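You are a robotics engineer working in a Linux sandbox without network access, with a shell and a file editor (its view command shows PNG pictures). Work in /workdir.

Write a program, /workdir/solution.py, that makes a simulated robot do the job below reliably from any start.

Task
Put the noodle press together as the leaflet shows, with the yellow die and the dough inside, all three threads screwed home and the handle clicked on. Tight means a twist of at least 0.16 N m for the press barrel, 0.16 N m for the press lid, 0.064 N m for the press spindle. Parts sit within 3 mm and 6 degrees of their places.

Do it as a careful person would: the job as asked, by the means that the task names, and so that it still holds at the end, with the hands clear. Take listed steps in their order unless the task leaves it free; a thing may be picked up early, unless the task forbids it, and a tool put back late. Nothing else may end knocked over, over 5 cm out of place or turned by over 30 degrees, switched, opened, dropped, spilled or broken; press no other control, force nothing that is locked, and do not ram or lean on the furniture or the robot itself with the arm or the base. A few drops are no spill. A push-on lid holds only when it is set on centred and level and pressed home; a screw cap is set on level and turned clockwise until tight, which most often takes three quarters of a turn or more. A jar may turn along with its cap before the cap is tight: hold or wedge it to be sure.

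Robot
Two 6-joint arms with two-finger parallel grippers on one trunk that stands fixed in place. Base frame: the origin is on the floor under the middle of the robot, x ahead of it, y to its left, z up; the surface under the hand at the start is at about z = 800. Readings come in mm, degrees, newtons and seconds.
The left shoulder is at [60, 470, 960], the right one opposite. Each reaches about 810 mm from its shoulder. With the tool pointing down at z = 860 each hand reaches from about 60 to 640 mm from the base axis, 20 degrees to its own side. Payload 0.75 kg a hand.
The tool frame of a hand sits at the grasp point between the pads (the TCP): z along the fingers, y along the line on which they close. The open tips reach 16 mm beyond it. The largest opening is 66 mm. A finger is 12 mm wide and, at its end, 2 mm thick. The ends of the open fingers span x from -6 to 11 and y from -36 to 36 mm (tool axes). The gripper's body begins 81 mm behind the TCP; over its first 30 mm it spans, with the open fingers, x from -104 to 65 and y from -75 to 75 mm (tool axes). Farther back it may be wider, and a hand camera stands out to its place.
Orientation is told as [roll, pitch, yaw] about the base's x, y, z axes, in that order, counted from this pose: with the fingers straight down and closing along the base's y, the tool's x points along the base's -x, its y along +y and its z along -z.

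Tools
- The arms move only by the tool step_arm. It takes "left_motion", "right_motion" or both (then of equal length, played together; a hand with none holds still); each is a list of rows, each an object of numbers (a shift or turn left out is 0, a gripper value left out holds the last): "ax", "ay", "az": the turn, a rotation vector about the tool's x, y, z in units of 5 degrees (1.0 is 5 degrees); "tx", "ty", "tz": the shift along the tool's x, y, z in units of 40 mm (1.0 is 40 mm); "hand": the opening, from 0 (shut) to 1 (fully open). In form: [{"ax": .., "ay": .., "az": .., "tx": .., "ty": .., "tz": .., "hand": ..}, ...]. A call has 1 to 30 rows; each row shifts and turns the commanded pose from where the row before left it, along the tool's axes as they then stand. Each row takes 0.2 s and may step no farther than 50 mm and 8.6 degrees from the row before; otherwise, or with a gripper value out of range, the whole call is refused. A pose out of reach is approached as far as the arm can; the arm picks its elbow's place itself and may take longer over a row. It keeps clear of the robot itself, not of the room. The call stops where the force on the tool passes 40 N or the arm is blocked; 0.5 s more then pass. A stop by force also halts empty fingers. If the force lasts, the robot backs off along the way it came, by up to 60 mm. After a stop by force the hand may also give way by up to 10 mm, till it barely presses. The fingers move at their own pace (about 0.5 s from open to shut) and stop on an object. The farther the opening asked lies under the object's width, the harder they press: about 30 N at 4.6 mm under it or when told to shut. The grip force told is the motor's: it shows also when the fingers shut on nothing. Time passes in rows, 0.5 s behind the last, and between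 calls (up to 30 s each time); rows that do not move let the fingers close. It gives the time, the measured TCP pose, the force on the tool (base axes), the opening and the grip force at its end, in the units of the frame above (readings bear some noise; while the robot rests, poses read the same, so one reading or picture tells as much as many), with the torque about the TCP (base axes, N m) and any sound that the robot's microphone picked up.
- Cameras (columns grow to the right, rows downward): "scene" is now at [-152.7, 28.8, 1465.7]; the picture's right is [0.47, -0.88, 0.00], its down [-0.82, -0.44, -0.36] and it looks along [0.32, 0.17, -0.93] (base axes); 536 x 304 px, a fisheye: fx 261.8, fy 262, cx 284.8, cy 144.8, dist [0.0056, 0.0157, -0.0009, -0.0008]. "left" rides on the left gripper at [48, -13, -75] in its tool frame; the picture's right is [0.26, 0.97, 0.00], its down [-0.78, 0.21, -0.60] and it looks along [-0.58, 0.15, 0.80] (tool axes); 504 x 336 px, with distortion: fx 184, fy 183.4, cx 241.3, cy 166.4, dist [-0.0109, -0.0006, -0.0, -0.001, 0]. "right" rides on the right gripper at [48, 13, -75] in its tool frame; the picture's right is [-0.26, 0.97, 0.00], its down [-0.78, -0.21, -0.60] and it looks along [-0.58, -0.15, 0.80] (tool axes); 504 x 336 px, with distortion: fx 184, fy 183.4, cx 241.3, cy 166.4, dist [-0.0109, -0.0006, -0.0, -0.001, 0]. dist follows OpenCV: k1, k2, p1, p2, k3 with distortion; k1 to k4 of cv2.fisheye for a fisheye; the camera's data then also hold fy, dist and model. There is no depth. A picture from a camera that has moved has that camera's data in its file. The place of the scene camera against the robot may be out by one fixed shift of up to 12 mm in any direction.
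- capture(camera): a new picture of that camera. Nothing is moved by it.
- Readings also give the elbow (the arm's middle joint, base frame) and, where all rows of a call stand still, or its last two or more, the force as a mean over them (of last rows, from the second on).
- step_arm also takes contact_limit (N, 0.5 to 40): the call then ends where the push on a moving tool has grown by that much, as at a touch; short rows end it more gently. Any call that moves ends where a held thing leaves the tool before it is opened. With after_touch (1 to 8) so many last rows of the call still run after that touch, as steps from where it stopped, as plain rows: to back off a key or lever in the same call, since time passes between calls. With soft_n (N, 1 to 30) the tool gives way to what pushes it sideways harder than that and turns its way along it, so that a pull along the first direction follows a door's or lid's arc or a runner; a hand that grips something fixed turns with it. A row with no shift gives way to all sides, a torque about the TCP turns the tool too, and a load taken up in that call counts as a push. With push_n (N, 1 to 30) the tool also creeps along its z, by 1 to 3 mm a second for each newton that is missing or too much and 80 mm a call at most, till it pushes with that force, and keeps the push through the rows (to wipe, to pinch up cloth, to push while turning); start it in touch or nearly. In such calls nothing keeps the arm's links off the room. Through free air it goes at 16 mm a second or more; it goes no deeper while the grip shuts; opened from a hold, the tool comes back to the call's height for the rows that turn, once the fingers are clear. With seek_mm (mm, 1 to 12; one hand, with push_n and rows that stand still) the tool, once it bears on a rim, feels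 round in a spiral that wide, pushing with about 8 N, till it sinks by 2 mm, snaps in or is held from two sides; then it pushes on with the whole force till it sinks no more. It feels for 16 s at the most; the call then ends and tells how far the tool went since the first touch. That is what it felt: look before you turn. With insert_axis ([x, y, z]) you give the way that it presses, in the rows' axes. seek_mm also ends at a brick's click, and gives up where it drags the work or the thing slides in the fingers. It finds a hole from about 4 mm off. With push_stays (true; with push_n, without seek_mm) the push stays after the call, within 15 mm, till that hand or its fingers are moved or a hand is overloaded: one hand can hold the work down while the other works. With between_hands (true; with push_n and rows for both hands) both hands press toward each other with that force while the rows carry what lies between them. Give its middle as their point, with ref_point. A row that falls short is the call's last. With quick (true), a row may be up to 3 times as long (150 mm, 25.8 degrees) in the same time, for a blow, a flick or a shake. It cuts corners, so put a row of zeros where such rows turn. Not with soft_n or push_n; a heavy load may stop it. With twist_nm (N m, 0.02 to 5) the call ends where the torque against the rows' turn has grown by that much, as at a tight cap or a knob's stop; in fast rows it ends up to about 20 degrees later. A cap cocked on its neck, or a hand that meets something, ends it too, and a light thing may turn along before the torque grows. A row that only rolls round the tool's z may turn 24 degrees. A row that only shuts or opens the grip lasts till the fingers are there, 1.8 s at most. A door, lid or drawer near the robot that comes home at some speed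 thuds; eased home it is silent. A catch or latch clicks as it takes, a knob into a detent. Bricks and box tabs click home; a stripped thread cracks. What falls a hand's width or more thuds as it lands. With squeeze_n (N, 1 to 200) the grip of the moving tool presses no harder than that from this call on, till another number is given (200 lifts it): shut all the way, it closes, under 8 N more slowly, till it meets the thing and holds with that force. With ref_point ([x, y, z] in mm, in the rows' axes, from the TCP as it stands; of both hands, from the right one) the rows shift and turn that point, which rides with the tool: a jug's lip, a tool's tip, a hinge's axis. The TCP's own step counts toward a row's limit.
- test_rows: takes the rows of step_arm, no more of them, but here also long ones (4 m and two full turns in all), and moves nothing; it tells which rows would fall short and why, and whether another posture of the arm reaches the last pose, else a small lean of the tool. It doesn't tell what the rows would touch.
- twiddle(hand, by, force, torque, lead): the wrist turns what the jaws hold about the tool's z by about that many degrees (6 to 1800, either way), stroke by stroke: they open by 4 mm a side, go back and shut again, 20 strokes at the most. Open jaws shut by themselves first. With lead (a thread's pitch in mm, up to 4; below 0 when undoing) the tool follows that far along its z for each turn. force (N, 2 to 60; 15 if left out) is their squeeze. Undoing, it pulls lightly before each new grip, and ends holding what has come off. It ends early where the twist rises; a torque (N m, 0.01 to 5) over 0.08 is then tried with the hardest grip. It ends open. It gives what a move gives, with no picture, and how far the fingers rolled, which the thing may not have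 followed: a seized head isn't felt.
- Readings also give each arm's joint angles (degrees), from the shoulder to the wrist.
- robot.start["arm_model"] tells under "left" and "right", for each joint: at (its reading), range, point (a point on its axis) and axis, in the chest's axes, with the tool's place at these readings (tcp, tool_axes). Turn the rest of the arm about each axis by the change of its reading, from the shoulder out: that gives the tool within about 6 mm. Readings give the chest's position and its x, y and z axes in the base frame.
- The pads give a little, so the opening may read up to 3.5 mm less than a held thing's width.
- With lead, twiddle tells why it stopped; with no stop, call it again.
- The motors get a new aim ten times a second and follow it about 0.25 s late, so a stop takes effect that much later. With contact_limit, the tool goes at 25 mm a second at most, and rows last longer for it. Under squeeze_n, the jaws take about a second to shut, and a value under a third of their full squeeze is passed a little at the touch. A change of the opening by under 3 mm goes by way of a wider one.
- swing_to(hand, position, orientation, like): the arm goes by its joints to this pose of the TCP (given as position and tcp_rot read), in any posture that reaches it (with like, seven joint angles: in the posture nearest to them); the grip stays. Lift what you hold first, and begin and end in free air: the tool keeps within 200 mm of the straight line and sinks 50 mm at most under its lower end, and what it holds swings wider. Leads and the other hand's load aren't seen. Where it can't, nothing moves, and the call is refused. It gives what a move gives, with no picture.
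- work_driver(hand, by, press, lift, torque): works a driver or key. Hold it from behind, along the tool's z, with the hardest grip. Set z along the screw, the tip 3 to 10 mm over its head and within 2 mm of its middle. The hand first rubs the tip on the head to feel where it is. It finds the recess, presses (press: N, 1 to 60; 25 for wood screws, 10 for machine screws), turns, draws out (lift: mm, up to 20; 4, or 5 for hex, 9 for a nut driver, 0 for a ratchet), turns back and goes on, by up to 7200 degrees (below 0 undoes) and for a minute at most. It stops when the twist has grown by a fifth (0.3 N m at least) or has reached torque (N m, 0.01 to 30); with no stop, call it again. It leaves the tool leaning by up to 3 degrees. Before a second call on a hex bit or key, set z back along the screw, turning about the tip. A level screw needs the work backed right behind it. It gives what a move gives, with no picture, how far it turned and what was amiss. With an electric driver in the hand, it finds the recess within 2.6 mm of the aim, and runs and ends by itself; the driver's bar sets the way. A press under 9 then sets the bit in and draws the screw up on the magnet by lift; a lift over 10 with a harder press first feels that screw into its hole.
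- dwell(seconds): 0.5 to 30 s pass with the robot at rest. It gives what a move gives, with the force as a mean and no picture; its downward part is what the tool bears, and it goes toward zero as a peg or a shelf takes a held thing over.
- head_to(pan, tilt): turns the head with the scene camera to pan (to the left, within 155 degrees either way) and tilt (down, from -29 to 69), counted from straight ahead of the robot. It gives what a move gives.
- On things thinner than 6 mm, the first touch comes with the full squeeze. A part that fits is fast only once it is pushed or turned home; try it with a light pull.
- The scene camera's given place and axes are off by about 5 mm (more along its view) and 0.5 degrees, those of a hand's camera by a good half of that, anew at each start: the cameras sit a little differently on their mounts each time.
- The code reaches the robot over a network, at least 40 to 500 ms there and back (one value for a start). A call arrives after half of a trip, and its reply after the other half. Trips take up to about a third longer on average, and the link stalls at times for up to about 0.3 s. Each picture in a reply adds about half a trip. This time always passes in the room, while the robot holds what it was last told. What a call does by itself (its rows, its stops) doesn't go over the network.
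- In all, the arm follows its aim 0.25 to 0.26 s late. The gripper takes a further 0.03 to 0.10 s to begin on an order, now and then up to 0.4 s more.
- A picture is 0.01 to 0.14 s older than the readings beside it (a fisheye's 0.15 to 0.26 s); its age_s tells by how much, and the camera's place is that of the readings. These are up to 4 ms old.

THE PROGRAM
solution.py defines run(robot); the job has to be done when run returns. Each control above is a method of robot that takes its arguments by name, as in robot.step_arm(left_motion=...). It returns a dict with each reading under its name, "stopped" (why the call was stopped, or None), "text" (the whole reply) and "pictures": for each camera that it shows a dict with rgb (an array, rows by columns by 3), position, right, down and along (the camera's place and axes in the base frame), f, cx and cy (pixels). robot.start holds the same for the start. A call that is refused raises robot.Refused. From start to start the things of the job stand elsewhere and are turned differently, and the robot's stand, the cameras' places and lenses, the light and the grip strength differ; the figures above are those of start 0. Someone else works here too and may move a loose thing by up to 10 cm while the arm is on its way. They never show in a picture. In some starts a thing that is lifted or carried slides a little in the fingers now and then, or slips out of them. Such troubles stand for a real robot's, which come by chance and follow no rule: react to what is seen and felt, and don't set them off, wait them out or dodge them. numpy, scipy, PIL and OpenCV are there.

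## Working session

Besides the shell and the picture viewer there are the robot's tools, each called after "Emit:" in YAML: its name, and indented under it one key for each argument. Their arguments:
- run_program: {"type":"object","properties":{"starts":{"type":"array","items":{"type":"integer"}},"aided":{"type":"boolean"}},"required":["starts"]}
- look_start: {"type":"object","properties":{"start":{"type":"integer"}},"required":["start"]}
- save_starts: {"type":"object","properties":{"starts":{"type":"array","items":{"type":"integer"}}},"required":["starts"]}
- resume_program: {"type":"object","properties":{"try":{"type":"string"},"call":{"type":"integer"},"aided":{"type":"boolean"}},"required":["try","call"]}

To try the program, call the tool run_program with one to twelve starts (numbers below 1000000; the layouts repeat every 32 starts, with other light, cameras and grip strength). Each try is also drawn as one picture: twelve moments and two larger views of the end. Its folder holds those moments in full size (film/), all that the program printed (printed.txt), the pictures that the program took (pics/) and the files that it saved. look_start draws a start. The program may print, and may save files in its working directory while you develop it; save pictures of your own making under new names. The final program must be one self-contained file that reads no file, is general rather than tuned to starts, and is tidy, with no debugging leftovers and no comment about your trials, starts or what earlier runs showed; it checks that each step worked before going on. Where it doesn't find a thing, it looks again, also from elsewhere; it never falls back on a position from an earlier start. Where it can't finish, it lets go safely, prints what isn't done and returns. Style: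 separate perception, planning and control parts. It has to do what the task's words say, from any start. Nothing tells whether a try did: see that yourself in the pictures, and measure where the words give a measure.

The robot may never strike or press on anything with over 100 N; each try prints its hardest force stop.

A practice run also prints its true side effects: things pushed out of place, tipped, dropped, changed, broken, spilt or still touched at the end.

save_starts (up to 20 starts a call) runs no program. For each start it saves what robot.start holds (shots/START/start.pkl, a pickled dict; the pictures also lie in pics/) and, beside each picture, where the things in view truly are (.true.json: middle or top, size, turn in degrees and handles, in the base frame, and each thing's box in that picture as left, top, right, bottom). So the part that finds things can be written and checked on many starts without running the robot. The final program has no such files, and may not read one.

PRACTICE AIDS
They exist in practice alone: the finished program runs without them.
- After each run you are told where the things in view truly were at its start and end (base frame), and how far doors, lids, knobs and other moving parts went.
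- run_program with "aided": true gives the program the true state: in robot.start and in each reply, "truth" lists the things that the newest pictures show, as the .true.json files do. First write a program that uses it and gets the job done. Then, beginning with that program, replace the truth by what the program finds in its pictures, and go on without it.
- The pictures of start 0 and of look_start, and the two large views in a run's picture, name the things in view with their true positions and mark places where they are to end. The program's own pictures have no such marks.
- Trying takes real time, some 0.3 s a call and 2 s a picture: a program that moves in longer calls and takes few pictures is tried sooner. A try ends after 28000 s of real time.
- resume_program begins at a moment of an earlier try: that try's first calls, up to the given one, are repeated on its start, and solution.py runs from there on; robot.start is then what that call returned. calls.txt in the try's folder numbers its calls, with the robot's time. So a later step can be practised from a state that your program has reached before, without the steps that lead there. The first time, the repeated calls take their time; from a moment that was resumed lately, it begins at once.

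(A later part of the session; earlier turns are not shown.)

```bash
cd /workdir; cat src/e_planning.py
```

```text
# ======================================================================================
# Planning
# ======================================================================================

PLENTY = 40.0       # clearances beyond this are not told apart
STROKE = 252.0      # how far the wrist turns in one go
STANDOFF = 45.0     # from how far back a part is approached
OUTLOOK = 110.0     # from how far back a part in the other hand is first looked at


@lru_cache(maxsize=None)
def gripper_skin(opening):
    """Points on the gripper in the tool's frame, densest at the fingertips."""
    blades = fingers(opening)
    tips = np.vstack([blade.skin(4) for blade in blades[::2]])
    return np.vstack([tips[tips[:, 2] > -8]] + [blade.skin(13) for blade in blades] + [part.skin(26) for part in PALM])


def clearance(points, solids):
    """For each point, how far it is from the solids."""
    gaps = np.full(len(points), 2 * PLENTY)
    low, high = points.min(0), points.max(0)
    for solid in solids:
        middle, radius = solid.ball
        if norm(middle - np.clip(middle, low, high)) < radius + 2 * PLENTY:
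            near = ((points - middle) ** 2).sum(1) < (radius + 2 * PLENTY) ** 2
            gaps[near] = np.minimum(gaps[near], solid.distance(points[near]))
    return gaps


def aimed(bearing, lean, spin=0.0):
    """The orientation of a tool that points down, leans towards a bearing and is rolled about itself."""
    return turn(Z, bearing) @ turn(Y, -lean) @ DOWN @ turn(Z, spin)


def cheapest(options, surcharge):
    """Of (cost, option) pairs, the best once a surcharge is added that is slow to work out."""
    best = (np.inf, None)
    for cost, option in sorted(options, key=lambda pair: pair[0]):
        if cost >= best[0]:
            break
        best = min(best, (cost + surcharge(option), option), key=lambda pair: pair[0])
    return best


class Reach:
    """Tells where one arm can go, and by which way."""
    FOREARM = 32.0
    LEVERS = np.array([7, 9, 7, 5.4, 5.4, 5.4])     # mm at the tool for each degree of a joint
    FIELD = np.array([1.25, 0.87])      # half the picture's width and height, over the focal length
    SIGHT = unit([-0.31, 0, 0.95])      # in the tool's frame: the camera looks this way over the fingertips

    def __init__(self, side, calibration):
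        self.side, self.calibration, self.arm = side, calibration, calibration.arms[side]

    def joints(self, tool):
        q = self.calibration.joints(self.side, tool)
        return q if q is not None and self.arm.room(q) > 2 else None

    def strain(self, q):
        """How poorly the arm is placed for fine work: stretched, near a joint's end or with a straight wrist."""
        return (2.0 * ramp(q[2] - self.arm.crank, 50, 12) ** 2 + 1.5 * ramp(self.arm.room(q), 12, 0) ** 2
                + 2.0 * ramp(abs(q[4]), 28, 5) ** 2 + (q[3] / 90) ** 2 + 0.2 * (q[5] / 180) ** 2)

    def effort(self, *tools):
        """The greatest strain on a short way through those poses."""
        postures = []
        for tool in tools:
            postures.append(self.joints(tool))
            if postures[-1] is None or np.abs(postures[-1] - postures[0]).max() > 45:
                return np.inf
        return max(self.strain(q) for q in postures)

    def gap(self, q, opening, obstacles, load=None):
        """The clearance of the forearm, the gripper and its load (points in the tool's frame)."""
        elbow, wrist, tool = self.arm.links(q + self.calibration.errors(self.side, q))
        skin = gripper_skin(2 * round(opening / 2))
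        points = apply(tool, skin if load is None else np.vstack([skin, load]))
        return min(clearance(points, obstacles + TRUNK).min(), PLENTY,
                   clearance(np.linspace(elbow, wrist, 8), obstacles).min() - self.FOREARM)

    def crowding(self, tool, opening, things, floor, clutter=()):
        """The cost of working that near to the things, the floor and likely clutter; far from the tips, more room is needed."""
        skin, q = gripper_skin(2 * round(opening / 2)), self.joints(tool)
        if q is None:
            return np.inf
        points = apply(tool, skin)
        needed = 1.5 + 0.09 * np.linalg.norm(skin[:, ::2] - PINCH[:3:2, 3], axis=1)
        aside, above = clearance(points, things + TRUNK), points[:, 2] - floor(points)
        elbow, wrist, _ = self.arm.links(q + self.calibration.errors(self.side, q))
        forearm = np.linspace(elbow, wrist, 8)
        arm = min(clearance(forearm, things + TRUNK).min(), forearm[:, 2].min() - COUNTER - 28) - self.FOREARM - 12
        share = (np.minimum(aside, above) / needed).min()
        if share < 0.3 or arm < 0:
            return np.inf
        aside, above = min((aside - needed).min(), arm), above - needed
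        return (1.5 * ramp(aside, 14, 0) ** 2 + 0.6 * ramp(above[skin[:, 2] < -20].min(), 20, 0) + ramp(above.min(), 3, 0)
                + (share < 1) * (3 + 8 * (1 - share)) + 4 * ramp(clearance(points[skin[:, 2] < -60], clutter).min(), 10, -10))

    def sight(self, tool, points, screens):
        """The share of the points that the hand's camera has in its picture, not hidden by the screens."""
        camera = tool @ self.calibration.mounts[self.side]
        own = apply(inv(camera), points)
        seen = (np.abs(own[:, :2]) < own[:, 2:] * self.FIELD).all(1)
        return np.mean(seen & (np.min([solid.entry(camera[:3, 3], points) for solid in screens], 0) > 1))

    def between(self, start, goal, pace, eased=False):
        """Joint readings from start (left out) to goal, no joint moving the tool by much more than pace in each.

        An eased way begins and ends gently: the shoulder is slower off the mark than the elbow, which makes the hand dip.
        """
        travel = norm(self.arm.forward(goal)[:3, 3] - self.arm.forward(start)[:3, 3])
        count = int(np.ceil(max((np.abs(goal - start) * self.LEVERS).max() / pace, travel / pace, 1))) + 2 * eased
        speeds = np.minimum(np.arange(1, count + 1) / 4, np.arange(count, 0, -1) / 2).clip(0, 1) if eased else np.ones(count)
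        return list(start + np.outer(np.cumsum(speeds) / speeds.sum(), goal - start))

    def raised(self, q, height, drawn):
        """Readings with the tool lifted to a height and drawn in at least that far; it tilts if the wrist comes to its end."""
        tool = self.calibration.tool(self.side, q)
        inward = unit((self.arm.shoulder - tool[:3, 3]) * [1, 1, 0])
        for further in (0, 15, 30, 60, 100, 150):
            lifted = self.calibration.joints(self.side, pose(inward * (drawn + further) + Z * max(height - tool[2, 3], 0)) @ tool)
            if lifted is not None and np.abs(lifted - q)[3:].max() < 90:
                lifted[3:] = lifted.clip(self.arm.low + 3, self.arm.high - 3)[3:]
                if self.arm.room(lifted) > 2:
                    return lifted
        return None

    def route(self, start, goal, opening, obstacles, load=None, margin=25.0):
        """Corner postures of the lowest way to the goal that keeps the margin, else of the clearest; or None."""
        ends = [self.calibration.tool(self.side, q)[:3, 3] for q in (start, goal)]
        end_gaps = [self.gap(q, opening, obstacles, load) for q in (start, goal)]

        def spare(corners, beat):
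            least = np.inf
            for a, b in zip([start] + corners, corners):
                for q in self.between(a, b, 25):
                    place = self.calibration.tool(self.side, q)[:3, 3]
                    wanted = min([margin] + [gap - 3 + 0.15 * norm(place - end) for gap, end in zip(end_gaps, ends)])
                    least = min(least, self.gap(q, opening, obstacles, load) - wanted)
                    if least < beat:
                        return least
            return least

        top = max(end[2] for end in ends)
        options = [[goal]]
        for drawn, height in product((0, 90), top + np.array([0, 40, 90, 150, 230, 320])):
            up, down = self.raised(start, height, drawn), self.raised(goal, height, drawn)
            lift, sink = (self.raised(q, min(height, end[2] + 90), 0) for q, end in zip((start, goal), ends))
            options.append([lift, up, down, sink, goal] if drawn else [up, down, goal])
        best, most = None, -0.6 * margin
        for corners in options:
            corners = [q for q in corners if q is not None]
            if (least := spare(corners, most)) > most:
                best, most = corners, least
                if most >= 0:
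                    break
        return best

    def viewpoints(self, target, distance, obstacles, screens, start, earlier=(), slant=33.0):
        """Postures from which the camera sees the target, the best first; earlier lines of sight are shunned."""
        bearing = heading(target - self.arm.shoulder)
        around = target + 12 * np.array([X, -X, Y, -Y])
        options = []
        for swung, lean, spin in product((0, -30, 30, -60, 60), (-15, 0, 15, 30, 45, 60), (0, -50, 50, -100, 100, -150, 150)):
            tool = aimed(bearing + swung, lean, spin)
            sight = tool[:3, :3] @ self.SIGHT
            eye = target - sight * distance
            tool[:3, 3] = eye - tool[:3, :3] @ self.calibration.mounts[self.side][:3, 3]
            q = self.joints(tool)
            if q is not None:
                alike = sum(4 * ramp(angle_between(sight, other), 50, 0) ** 2 for other in earlier)
                hidden = np.mean(np.min([solid.entry(eye, around) for solid in screens] + [np.ones(4)], 0) < 0.9)
                cost = ((angle_between(sight, -Z) - slant) / 18) ** 2 + np.abs(q - start).max() / 150
                options.append((cost + alike + 12 * hidden + 0.5 * self.strain(q), q))
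        for _, q in sorted(options, key=lambda option: option[0]):
            if self.gap(q, MAX_OPENING, obstacles) > 22:
                yield q


@dataclass
class Grasp:
    """A planned pick: the part's pose is turned about its axis so that the grip applies as it stands."""
    side: str
    where: np.ndarray
    grip: Grip

    @property
    def tool(self):
        return self.where @ self.grip.tool

    @property
    def opening(self):
        return min(MAX_OPENING, self.grip.width + 18)


@lru_cache(maxsize=None)
def fits_round(part, grip):
    """Whether the fingers can get to a grip and close on it without meeting the part elsewhere."""
    widths = (grip.width + 2, (grip.width + min(MAX_OPENING, grip.width + 18)) / 2, min(MAX_OPENING, grip.width + 18))
    ways = [(0, width) for width in widths] + [(back, widths[-1]) for back in (8, 16, 28)]
    return all(clearance(apply(grip.tool @ shift(z=-back), gripper_skin(2 * round(width / 2))), part.solids).min() > 0.3
               for back, width in ways)


def changes_hands(part, tool):
    """Whether a part held by that tool pose is passed to the other hand: it is held from below, and too flat to lay down."""
    return part.squat and tool[2, 2] > 0.2


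class Planner:
    """Chooses grasps, the way a part is set on or put down, and the place for the press."""
    TURNS = [turn(Z, angle) for angle in range(0, 360, 15)]

    def __init__(self, scene, reaches):
        self.scene, self.reaches = scene, reaches
        self.blocked = []       # tool poses that the hand did not get to
        self.relayed = []       # parts that were put down, and where
        self.stuck = set()      # parts that the fingers did not get at

    def grasp(self, part, further):
        """The best grasp on a loose part and its cost; further(side, grip) is the cost of what follows."""
        where, things, ground = self.scene.places[part], self.scene.things(part), self.scene.ground
        if part is not HANDLE:
            where = where @ turn(Z, heading(where[2]))
        ends = [where] + [part.upended(where)] * (part is DOUGH)
        spins = self.TURNS[::12] if part is HANDLE else self.TURNS
        further = lru_cache(maxsize=None)(further)
        options = []
        for side, end, spin, grip in product(self.reaches, ends, spins, part.grips):
            grasp = Grasp(side, end @ spin, grip)
            tool = grasp.tool
            askew = abs(tool[2, 1])
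            if tool[2, 2] > -0.3 or askew > 0.72 or not fits_round(part, grip):
                continue
            effort = self.reaches[side].effort(tool, tool @ shift(z=-STANDOFF), shift(z=20) @ tool)
            shunned = sum(3 for other in self.blocked
                          if norm(other[:3, 3] - tool[:3, 3]) < 25 and abs(other[:3, 1] @ tool[:3, 1]) > 0.85)
            options.append((grip.cost + 0.6 * effort + 3 * askew + 4 * ramp(askew, 0.4, 0.7) + shunned, grasp))

        def surcharge(grasp):
            cost = 0.0
            for back, wider, excused in ((0, 0, 0), (20, 0, 3), (STANDOFF, 12, 3)):
                if np.isfinite(cost):
                    cost = max(cost, self.reaches[grasp.side].crowding(
                        grasp.tool @ shift(z=-back), min(grasp.opening + wider, MAX_OPENING), things,
                        lambda points: ground.floor(points, part, where), ground.clutter) - excused)
            return cost + further(grasp.side, grasp.grip) if np.isfinite(cost) else cost

        return cheapest(options, surcharge)

    def standoff(self, grasp):
        """How far back along the tool's axis an approach begins: well clear of the things, if the arm reaches that far."""
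        tools = {back: grasp.tool @ shift(z=-back) for back in (8, 20, 28, 35, STANDOFF, 60, 75)}
        backs = [back for back, tool in tools.items() if self.reaches[grasp.side].joints(tool) is not None]
        skin, things = gripper_skin(2 * round(grasp.opening / 2)), self.scene.things()
        return max(backs, key=lambda back: (back >= STANDOFF, min(clearance(apply(tools[back], skin), things).min(), 22)), default=0)

    def placing(self, side, part, tool, width, goals, above, drawback=lambda where: 0.0):
        """The cost and the best of the goal poses, turned about the vertical, for a part held by that tool pose."""
        reach, things, ground = self.reaches[side], self.scene.things(part), self.scene.ground

        def surcharge(where):
            if part is HANDLE and clearance(apply(where, part.skin[::4]), things + TRUNK).min() < 12 and where[2, 3] < COUNTER + 50:
                return np.inf
            return drawback(where) + reach.crowding(where @ tool, min(width + 8, MAX_OPENING), things,
                                                    lambda points: COUNTER + BOARD * (ground.room(points, 1000) < 4), ground.clutter)

        @lru_cache(maxsize=None)
        def best_turn(index):
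            turned = [about(part.middle(goals[index][1]), spin) @ goals[index][1] for spin in self.TURNS]
            return cheapest([(reach.effort(shift(z=above) @ where @ tool, where @ tool, where @ tool @ shift(z=-20)), where)
                             for where in turned], surcharge)

        cost, index = cheapest([(cost, index) for index, (cost, _) in enumerate(goals)], lambda index: best_turn(index)[0])
< truncated lines 278-283 >
... for solid in placed(part.solids, stand @ where)]
        return self.reaches[side].sight(tool, apply(stand, PLATE_RIM), placed(fingers(opening) + carried, tool) + tower)

    def outlooks(self, side, tool, opening, load):
        """Poses at or near a tool's pose from which the camera sees much of the stand, the best first."""
        reach, options = self.reaches[side], []
        for way in [0 * Z] + [np.r_[far * bearing, up] for far, up, bearing in product((70, 140), (20, 70), COMPASS)]:
            sight = self.sight(side, pose(way) @ tool, opening, load.solids if load else [])
            options.append((3 * ramp(sight, 0.45, 0) + norm(way) / 200, way))
        for _, way in sorted(options, key=lambda option: option[0]):
            q = reach.joints(pose(way) @ tool)
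            if q is not None and (not way.any() or reach.gap(q, opening, self.scene.obstacles(), load and load.skin) > 20):
                yield pose(way) @ tool

    def setting_on(self, side, step, tool, width):
        """The cost and the pose for setting a held part on: the camera should see the stand, and the handle lie along it."""
        stand, carried = self.scene.stand, placed(step.part.solids, inv(tool))
        level = step.rim - 4 if step.part is PISTON else max(step.rest, step.rim - 22)

        def drawback(where):
            sight = self.sight(side, shift(z=step.hover - level) @ where @ tool, width, carried)
            if sight < 0.1 and (where @ tool @ self.reaches[side].calibration.mounts[side])[2, 2] > -0.2:
                return np.inf
            across = step.part is HANDLE and abs(where[:3, 0] @ stand[:3, 1]) > 0.1
            return 3 * ramp(sight, 0.5, 0.2) + 4 * ramp(sight, 0.2, 0.1) + 3 * across + 0.7 * (side == "right")

        return self.placing(side, step.part, tool, width, [(0, stand @ shift(z=level))], step.hover - level, drawback)

    def lowest_level(self, step, where, tool, width):
        """How deep a part can be brought before the fingers, about to open, come near the press."""
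        points = apply(inv(self.scene.stand) @ where @ tool, gripper_skin(2 * round(min(width + 5, MAX_OPENING) / 2)))
        level = step.rim - 4
        while level > step.rest and clearance(points + Z * (level - 1 + COUNTER - where[2, 3]), self.scene.landmark()).min() > 1.5:
            level -= 1
        return max(level, step.rest)

    def direct(self, step):
        """The best grasp with which a part can be set on at once, and its cost."""
        return self.grasp(step.part, lambda side, grip: self.setting_on(side, step, grip.tool, grip.width)[0])

    def rests(self, part):
        """Level spots from which the left hand can take a part well, with their costs."""
        ground, things, reach = self.scene.ground, self.scene.things(part), self.reaches["left"]
        radius = max(18, *(solid.radius for solid in part.solids))
        spots = ground.level_spots(radius + 4)
        spots = spots[np.linalg.norm((spots - reach.arm.shoulder)[:, :2], axis=1) < 720]
        free = np.min([clearance(spots + Z * height, things) for height in (5, 35, 66)], 0) - radius
        options = []
        for spot, gap in zip(spots[free > 15], free[free > 15]):
            level, bearing = part.grips[0].tool[2, 3], heading(spot - reach.arm.shoulder)
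            tools = {lean: pose(spot + Z * level, aimed(bearing, lean)) for lean in (0, 20, 40)}
            cost = min(0.6 * reach.effort(tool, tool @ shift(z=-STANDOFF)) + lean / 20 for lean, tool in tools.items())
            cost += ramp(gap, 55, 15) + ramp(spot[0] - ground.edge, 110, 35) + norm(spot - self.scene.stand[:3, 3]) / 500
            options.append((cost + sum(4 for other, used in self.relayed if other is part and norm(used - spot) < 45), spot))
        chosen = []
        for cost, spot in sorted(options, key=lambda option: option[0]):
            if np.isfinite(cost) and all(norm(spot - other) > 45 for _, other in chosen):
                chosen.append((cost, spot))
        return chosen

    def onward(self, step):
        """What it costs at best to take a part from where it is put down and set it on, and a function for what a pose adds."""
        part, things = step.part, self.scene.things(step.part)
        ways = [(grip.cost + self.setting_on(side, step, grip.tool, grip.width)[0], (reach, grip))
                for (side, reach), grip in product(self.reaches.items(), part.grips[:5])]
        least = min(12, *(cost for cost, _ in ways))

        def fetching(reach, grip, seats):
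            tools = [seat @ grip.tool for seat in seats]
            return cheapest([(0.6 * reach.effort(tool, tool @ shift(z=-STANDOFF)), tool) for tool in tools],
                            lambda tool: reach.crowding(tool, min(grip.width + 18, MAX_OPENING), things, lambda points: COUNTER))[0]

        @lru_cache(maxsize=None)
        def taking(x, y, bearing):
            seats = [shift(x, y, COUNTER) @ turn(Z, bearing) @ spin for spin in self.TURNS[::12 if part is HANDLE else 2]]
            return cheapest(ways, lambda way: fetching(*way, seats))[0]

        def more(where):
            bearing = 15 * round(heading(where[:3, 0]) / 15) % 180 * (part is HANDLE)
            return min(6, taking(*np.round(part.middle(where)[:2]), bearing) - least) if tilt(where) < 60 else 6

        return least, more

    def putting_down(self, side, part, tool, width, rests, drawback):
        """The cost and the pose for putting a held part down: upright if it can be, else tipped or on its side."""
        across = unit(tool[:3, 1] * [1, 1, 0])
        spans = [norm(spot - self.reaches[side].arm.shoulder) for _, spot in rests]
        rests = sorted([(cost + 2 * ramp(span, 600, 760), spot) for (cost, spot), span in zip(rests, spans) if span < 760],
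                       key=lambda rest: rest[0])
        tipping = np.degrees(np.arctan2(np.hypot(*part.skin[part.skin[:, 2] < 1, :2].T).max(), part.height / 2))
        goals = []
        for angle in (0, 15, -15, 30, -30, 45, -45, 90, -90, 135, -135, 180):
            posture = turn(across, angle) @ shift(z=-part.height / 2)
            posture = shift(z=-part.lowest(posture)) @ posture
            cost = abs(angle) / 12 if abs(angle) < tipping - 8 else 4 * part.squat if abs(angle) == 90 else 9
            if -0.3 > (posture @ tool)[2, 2]:
                goals += [(cost + more, pose(spot) @ posture) for more, spot in rests[:14 if angle == 0 else 4]]
        return self.placing(side, part, tool, width, goals, 30, drawback)

    def relay(self, step):
        """The best grasp for bringing a part to a better place, and the cost of the whole way."""
        part, rests, (least, more) = step.part, self.rests(step.part), self.onward(step)
        cost, grasp = self.grasp(part, lambda side, grip: 2 if changes_hands(part, grip.tool) else
                                 self.putting_down(side, part, grip.tool, grip.width, rests, more)[0])
        return cost + least, grasp

    def handing(self, step, side, load):
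        """The pose in which a hand holds its part out, and the other hand's grasp in the part's frame; or None."""
        giver, taker = sorted(self.reaches.values(), key=lambda reach: reach.side != side)
        gripper, obstacles, holds = placed(fingers(load.width) + PALM, inv(load.pose)), self.scene.obstacles(), []
        for grip in step.part.grips[:5]:
            onward = grip.cost + min(self.setting_on(taker.side, step, grip.tool, grip.width)[0], 5)
            for grasp in (Grasp(taker.side, spin, grip) for spin in self.TURNS):
                if (gap := clearance(apply(grasp.tool, gripper_skin(2 * round(grasp.opening / 2))), gripper).min()) > 3:
                    holds.append((onward + 3 * ramp(gap, 16, 3), grasp))
        least = min((cost for cost, _ in holds), default=0)
        holds = [(cost - least, grasp) for cost, grasp in holds if cost < least + 1.5]

        def poised(reach, tool, opening, carried=None):
            effort = reach.effort(tool, tool @ shift(z=-STANDOFF), tool @ shift(z=-OUTLOOK))
            return effort if np.isfinite(effort) and reach.gap(reach.joints(tool), opening, obstacles, carried) > 30 else np.inf

        def taking(tool):
            return cheapest(holds, lambda grasp: poised(taker, tool @ load.pose @ grasp.tool, grasp.opening))

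        across = heading(taker.arm.shoulder - giver.arm.shoulder)
        tools = [pose((self.scene.ground.edge + 110, y, COUNTER + height), aimed(across, lean, spin))
                 for height, y, lean, spin in product((180, 260, 340), (-150, 0, 150), (60, 80), range(0, 360, 45))]
        _, tool = cheapest([((tool[2, 3] - COUNTER) / 100 + poised(giver, tool, load.width, load.skin), tool) for tool in tools],
                           lambda tool: taking(tool)[0])
        return None if tool is None else (tool, taking(tool)[1])

    def fetching(self, step):
        """The cost, the grasp to take a part with, and whether it is set on with that grasp or put down first."""
        cost, grasp = self.direct(step)
        if cost > 3.5:
            roundabout, detour = self.relay(step)
            if roundabout + 1 < cost:
                return roundabout + 1, detour, False
        return cost, grasp, True

    def resting_place(self, side, load):
        """Where to put a held part down; failing a better place, where it was picked up."""
        step = next(step for step in STEPS if step.part is load.part)
        _, where = self.putting_down(side, load.part, inv(load.pose), load.width, self.rests(load.part), self.onward(step)[1])
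        return load.origin if where is None else where

    def turning(self, part, plain):
        """The grasp for turning a part on the press from above, with the wrist wound back, or None.

        A slight lean spares a stretched arm.
        """
        reach = self.reaches["left"]
        seat = self.scene.stand @ shift(z=self.scene.fitted[part][2, 3])
        upright = pose(plain.tool[2, 3] * Z, plain.tool)
        sideways = np.cross(unit((seat[:3, 3] - reach.arm.shoulder) * [1, 1, 0]), Z) @ seat[:3, :3]
        options = []
        for lean, spin in product(range(0, 14, 2), self.TURNS):
            leaning = about(apply(upright, PINCH[2, 3] * Z), rot(sideways * lean))
            grasp = Grasp("left", seat, Grip(leaning @ spin @ upright, plain.width, 0))
            q = reach.joints(grasp.tool)
            if q is not None and abs(reach.arm.mirror * q[5] + STROKE / 2) < 9:
                options.append((0.25 * lean + max(lean - 6, 0), grasp))
        return cheapest(options, lambda grasp: reach.effort(grasp.tool, shift(z=8) @ grasp.tool))[1]

    def pressing(self, top):
        """The cost, and the hand and its pose, for pressing on a spot with the shut fingertips."""
        options = []
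        for (side, reach), lean, spin in product(self.reaches.items(), (0, 10, 20, 30, 40), (0, 90, -90)):
            tool = pose(top[:3, 3], aimed(heading(top[:3, 3] - reach.arm.shoulder), lean, spin)) @ shift(-3, 0, -17)
            options.append((reach.effort(tool, shift(z=35) @ tool) + lean / 30 + 0.5 * (side == "right"), (side, tool)))
        return min(options, key=lambda option: option[0])

    def site_cost(self, places):
        """How poorly the arms can work on a press that stands at those places."""
        spans = {}
        for side, step, lean in (("left", STEPS[-2], 0), ("right", STEPS[-1], 50)):
            arm, tool = self.reaches[side].arm, step.part.grips[0].tool
            ahead = np.linalg.norm(places[..., :2] - arm.shoulder[:2], axis=-1) - arm.hand * np.sin(np.radians(lean))
            up = COUNTER + step.rim + tool[2, 3] + arm.hand * np.cos(np.radians(lean)) - arm.shoulder[2]
            spans[side] = np.hypot(ahead, up) - arm.upper - arm.fore
        return (2.5 * ramp(spans["left"], -50, -5) ** 2 + 4 * ramp(spans["left"], -3, 12) + 10 * ramp(spans["left"], -5, 100)
                + 1.5 * ramp(spans["right"], -45, -5) ** 2 + 4 * ramp(places[..., 0], 290, 240))

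    def hemming(self, part, ways):
        """How much more the stand, slid by each of the ways, would hinder taking a loose part up."""
        points = apply(self.scene.places[part], part.skin[::4]) - np.vstack([0 * Z, ways])[:, None]
        points = np.abs(apply(inv(self.scene.stand), points)[..., :2])
        beside, under = (np.linalg.norm((points - half).clip(0), axis=2).min(1) for half in ((85, 72), (50, 40)))
        costs = 1.5 * ramp(beside, 45, 15) + 2.5 * ramp(beside, 15, 0) + 15 * ramp(under, 15, 0)
        return 2 * (costs[1:] - costs[0]) if part in self.stuck else (costs[1:] - costs[0]).clip(0)

    def dragging(self, handhold, sides, gain):
        """A grasp on the press and a free way to slide it that is worth that gain, or None.

        The fingers should close along the way: a round thing that is pulled across them slips out.
        """
        stand, ground, others = self.scene.stand, self.scene.ground, self.scene.others(*self.scene.fitted)
        ways = np.array(tiles((-180, 100), (-100, 220), 5, 0))
        costs = self.site_cost(stand[:3, 3] + ways) - self.site_cost(stand[:3, 3]) + np.linalg.norm(ways, axis=1) / 200
        costs += sum(self.hemming(part, ways) for part in PARTS if part in self.scene.places)
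        ways, costs = ways[costs < -gain], costs[costs < -gain]
        feet = STAND.skin[STAND.skin[:, 2] < 1]
        overhang = 22.0 * (np.abs(feet[:, 1]) > 40)
        feet, skin = apply(stand, feet), apply(stand, STAND.skin[::2])
        shares = np.linspace(0, 1, 9)
        rooms = ground.room(feet + shares[:, None, None, None] * ways[:, None], overhang).min(2)
        free = (rooms >= np.minimum(rooms[0], 6)).all(0)
        costs += ramp(ground.room(feet + ways[:, None]).min(1), 8, -16)

        def crowding(grasp, way, things):
            return 0.3 * self.reaches[grasp.side].crowding(pose(way) @ grasp.tool, grasp.opening, things, lambda points: COUNTER)

        holds = []
        for side, spin, grip in product(sides if free.any() else (), self.TURNS, HANDHOLDS[handhold]):
            grasp = Grasp(side, stand @ spin, grip)
            effort = self.reaches[side].effort(grasp.tool, grasp.tool @ shift(z=-STANDOFF))
            if np.isfinite(effort):
                holds.append((0.3 * (grip.cost + effort) + crowding(grasp, 0 * Z, self.scene.things()), grasp))

        @lru_cache(maxsize=None)
        def best_grasp(index):
            way = ways[index]
            gaps = [clearance(skin + share * way, others).min() for share in shares]
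            if min(gaps) < min(gaps[0], 8):
                return np.inf, None
            return cheapest([(cost + 2 * (1 - (unit(way) @ grasp.tool[:3, 1]) ** 2), grasp) for cost, grasp in holds],
                            lambda grasp: crowding(grasp, 1.2 * way, others))

        cost, index = cheapest(list(zip(costs[free], np.flatnonzero(free))), lambda index: best_grasp(index)[0])
        return (best_grasp(index)[1], ways[index]) if cost < 1 - gain else None
```

```bash
cd /workdir; ls runs | tail -8; cat src/d_scene.py
```

```text
034_start142
034_start144
035_start145
035_start146
035_start147
035_start148
035_start150
035_start152


# ======================================================================================
# Perception: what stands where
# ======================================================================================

def tiles(xs, ys, step, level=COUNTER + BOARD / 2):
    """The middles of the squares that cover a stretch of the counter."""
    return [np.array([x, y, level]) for x in np.arange(*xs, step) + step / 2 for y in np.arange(*ys, step) + step / 2]


def find_large(view, part, centres, reach, screens=()):
    """The best fit of a large upright thing in a single view."""
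    fits = [refine([view], part.solids, fit.pose, (15, 15, 5, 0.7, 0.7, 5), (6, 4, 3, 2, 1, 0.8), screens)
            for fit in distinct(part, search(view, part, centres, reach, screens), 3, 1)]
    return max(fits, key=lambda fit: fit.score, default=Fit(np.eye(4)))


def levelled(part, where):
    """A pose made truly upright if it is nearly so."""
    return about(apply(where, Z * 0.8 * part.height), swing(where[:3, 2], Z)) @ where if tilt(where) < 5.5 else where


def settled(part, where):
    """A fitted pose made level, and upright for the parts whose ends look much alike."""
    return levelled(part, part.upended(where) if part in (BARREL, DOUGH) and tilt(where) > 110 else where)


def refit_held(view, part, tool, held, screens):
    """The fit of a part between the fingers, where it may have slid or swung; its pose is in the tool's frame."""
    solids, fits = placed(part.solids, inv(PINCH) @ held), []
    for slid in [np.eye(4)] + [shift(z=down) @ turn(Y, swung) for down in (0, 7) for swung in (0, -14, 14, -32, 32)][1:]:
        fits.append(refine([view], solids, tool @ PINCH @ slid, (2.5, 0.6, 2.5, 1.5, 4, 1.5), (3, 2, 1.5, 1, 0.8), screens))
        if fits[0].score > part.sure + 0.1:
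            break
    best = max(fits, key=lambda fit: fit.merit * (1 if fit is fits[0] else 0.7))
    return Fit(inv(tool) @ best.pose @ inv(PINCH) @ held, best.score, best.share)


class Ground:
    """A map of the counter from the hands' views: where it is bare or plain, and where its front edge runs."""
    CELL = 4.0
    XS, YS = np.arange(132, 780, CELL), np.arange(-520, 760, CELL)

    def __init__(self, views, screens, stand):
        self.cells = np.stack(np.meshgrid(self.XS, self.YS, [COUNTER + 3], indexing="ij"), -1)[:, :, 0]
        lights, edges = [], []
        for view in views:
            light, uv = blur(view.rgb.max(2).astype(np.float32), 0.7), view.project(self.cells)
            hidden = (sample(view.covered(view.screens + screens), uv) > 0) | ((uv < 0) | (uv > view.size - 1)).any(-1)
            hidden |= (self.cells - view.eye) @ view.camera[:3, 2] < 20
            lights.append(np.ma.array(sample(light / np.percentile(light, 97), uv), mask=hidden))
            steep = np.linalg.norm(np.dstack(gradients(blur(view.lab, 0.7))), axis=2)
            edges.append(np.ma.array(cv2.dilate(sample(steep, uv), np.ones((3, 3))), mask=hidden))
        lights = np.ma.stack(lights)
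        middling = np.ma.median(lights, 0)
        known = np.float32(~np.ma.getmaskarray(middling))
        filled = np.where(known, middling.filled(0), (blur(middling.filled(0) * known, 4) + 1e-3) / (blur(known, 4) + 1e-3))
        self.bright = cv2.morphologyEx(np.uint8(filled > 0.5), cv2.MORPH_OPEN, np.ones((3, 3)))

        darkening = np.ma.log((lights[:, :-2] + 0.05) / (lights[:, 2:] + 0.05))[:, :, np.abs(self.YS - 100) < 400]
        ahead = self.XS[1:-1]
        darkening = np.ma.median(np.ma.hstack(darkening), 1).filled(0) * (BASE_FRONT + 10 < ahead) * (ahead < stand[0, 3] - 50)
        self.edge = ahead[darkening.argmax()] if darkening.max() > 0.15 else BASE_FRONT + 10
        self.bright[self.XS < self.edge + 8] = 0
        self.plain = np.ma.median(np.ma.stack(edges), 0).filled(np.inf) < 5

    def renew(self, later):
        """Takes over from a later map what has become plain."""
        self.bright[later.plain] = later.bright[later.plain]
        self.plain |= later.plain

    @cached_property
    def clutter(self):
        """Where other things may stand: at the back of the counter, and the higher the farther back."""
        slope = [(285, 0), (285, 55), (365, 115), (900, 115), (900, 0)]
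        return [Hull([(self.edge + x, y, COUNTER + z) for x, z in slope for y in (-1500, 1500)]),
                box(self.edge + 470, 1500, -1500, 1500, 0, COUNTER + 300)]

    @property
    def rooms(self):
        return self._extents(self.bright == 0) - self._extents(self.bright)

    def _extents(self, mask):
        """For each cell, how far the mask reaches round it."""
        return self.CELL * cv2.distanceTransform(np.pad(np.uint8(mask), 1), cv2.DIST_L2, 5)[1:-1, 1:-1]

    def level_spots(self, radius):
        """Places on the counter or on a board that are plain that far round."""
        ahead = self.cells[..., 0]
        spots = np.dstack([self.cells[..., :2], COUNTER + BOARD * self.bright])
        wanted = (self._extents(self.plain) > radius) & (ahead > max(self.edge + 35, BASE_FRONT + 60)) & (ahead < self.edge + 360)
        return spots[::3, ::3][wanted[::3, ::3]]

    def _at(self, image, points):
        return image[tuple(np.clip(np.round((points[..., k] - steps[0]) / self.CELL).astype(int), 0, len(steps) - 1)
                           for k, steps in enumerate((self.XS, self.YS)))]

    def room(self, points, overhang=0.0):
        """How far the bare counter reaches round the points; below zero on a board or over the edge."""
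        return np.minimum(self._at(self.rooms, points), points[..., 0] - self.edge + overhang)

    def floor(self, points, part, where):
        """The height of the floor under the points, judged by a part that rests on it or on a board."""
        on_board = self._at(self.bright, apply(where, part.skin)).mean() > 0.6 and not 8 < tilt(where) < 70
        return part.lowest(where) + BOARD * self._at(self.bright, points) * (not on_board)


class Scene:
    """What is known of the things on the counter."""
    DOUBT = 0.04        # a thing seen from afar may score that much less

    def __init__(self, calibration):
        self.calibration = calibration
        self.places = {}        # loose things: their poses
        self.fitted = {}        # parts on the press: their poses in the stand's frame
        self.fast = []          # those of them that are screwed home
        self.misses = []        # parts that a close look did not find, and where
        self.ground = None

    @property
    def stand(self):
        return self.calibration.stand()

    def landmark(self):
        """The stand and what is fast on it, in the stand's frame."""
        return STAND.solids + [solid for part in self.fast for solid in placed(part.solids, self.fitted[part])]

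    def others(self, *without):
        """The solids of all things but the landmark."""
        poses = {**self.places, **{part: self.stand @ where for part, where in self.fitted.items() if part not in self.fast}}
        return [solid for part, where in poses.items() if part not in without for solid in placed(part.solids, where)]

    def things(self, *without):
        return placed(self.landmark(), self.stand) + self.others(*without)

    def obstacles(self, *without):
        """What to keep clear of on the way: the things, what lies low on the counter, and what stands at its back."""
        if self.ground is None:
            return self.things(*without) + [box(0, 1500, -1500, 1500, 0, COUNTER + 112)]
        return self.things(*without) + [box(0, 1500, -1500, 1500, 0, COUNTER + 28)] + self.ground.clutter

    def find_press(self, view, carried):
        """The fit of the landmark in a view; the search widens till it is found."""
        stand, landmark, screens, fits = self.stand, self.landmark(), self.others() + carried, []
        for guess in (lambda: stand, lambda: search_stand(view, STAND.solids, stand, 36),
                      lambda: find_large(view, STAND, [stand[:3, 3]], 120, carried).pose):
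            where = guess()
            fits.append(refine([view], landmark, where @ turn(Z, 180 * (where[:3, 0] @ stand[:3, 0] < 0)), screens=screens))
            if fits[-1].score > STAND.sure + 0.15:
                break
        return max(fits, key=lambda fit: fit.score)

    def track(self, part, view, where):
        """Where a part that is being screwed on stands now, or None."""
        screens = placed(self.landmark(), self.stand)
        fit = refine([view], part.solids, where, (4, 4, 3, 0.7, 0.7, 10), (5, 3, 2, 1.5, 1, 0.8), screens)
        return pose(levelled(part, fit.pose)[:3, 3], where) if fit.score > 0.3 else None

    def find_on_press(self, step, view, seat):
        """The fit of a part that was set on, in the stand's frame; seat is the stand's pose in that view."""
        part, spin = step.part, pose(rotation=self.fitted[step.part])
        screens = placed(self.landmark(), seat) + self.others(*self.fitted)
        levels = [step.home] if step.inside else np.linspace(step.home, step.rim, int((step.rim - step.home) / 7) + 2)
        fits = [refine([view], part.solids, seat @ shift(z=level) @ spin, (1.5, 1.5, 4, 3, 3, 10), (3, 2, 1.5, 1, 0.8), screens)
                for level in levels]
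        best = max(fits, key=lambda fit: fit.score)
        return Fit(inv(seat) @ best.pose, best.score, best.share)

    def take_stock(self, parts, searched, views):
        for part in parts:
            fit = self.find(part, searched, views)
            if fit.score > part.sure - self.DOUBT:
                self.places[part] = settled(part, fit.pose)

    def find(self, part, searched, views):
        """Looks for a part all over the counter: the searched views name places, and all views judge them."""
        screens, tried, best = self.things(part), [], Fit(np.eye(4))
        for view in searched:
            size = 180 if view.fisheye else 120
            centres = tiles((self.ground.edge - 10, self.ground.edge + 440), (-460, 660), size) + [apply(self.stand, 70 * Z)]
            centres = np.array(centres)[view.shows(np.array(centres)) | view.fisheye]
            fits = search(view, part, centres, size / 2, screens) if len(centres) else []
            first = len(tried)
            for fit in fits:
                middle = part.middle(fit.pose)
                if len(tried) >= first + (5 if view.fisheye else 3) or fit.score < 0.4 * fits[0].score:
                    break
                if self.missed(part, fit.pose) or any(norm(middle - other) < 40 for other in tried):
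                    continue
                tried.append(middle)
                seeing = witnesses(part, fit.pose, views, screens)
                if len(seeing) > 1:
                    fit = examine(part, seeing, np.r_[middle[:2], part.lowest(fit.pose)], 30, screens, slack=3)
                    if fit.score > best.score and self.possible(part, fit.pose) and not self.missed(part, fit.pose):
                        best = fit
                    if best.score > part.sure + 0.12:
                        return best
            if best.score > part.sure - self.DOUBT:
                break
        return best

    def missed(self, part, where):
        """Whether close looks have twice failed to find the part there."""
        return sum(other is part and norm((part.middle(where) - place)[:2]) < 30 for other, place in self.misses) > 1

    def possible(self, part, where):
        """Whether the part could be there: not sunk into the counter or into another thing, and not in the air."""
        middle, height = part.middle(where)[None], part.lowest(where) - COUNTER
        on_stand = (np.abs(apply(inv(self.stand), middle)[0, :2]) < [90, 48]).all()
        return -16 < height < (300 if on_stand else 38) and all(solid.distance(middle)[0] > 0 for solid in self.things(part))
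```

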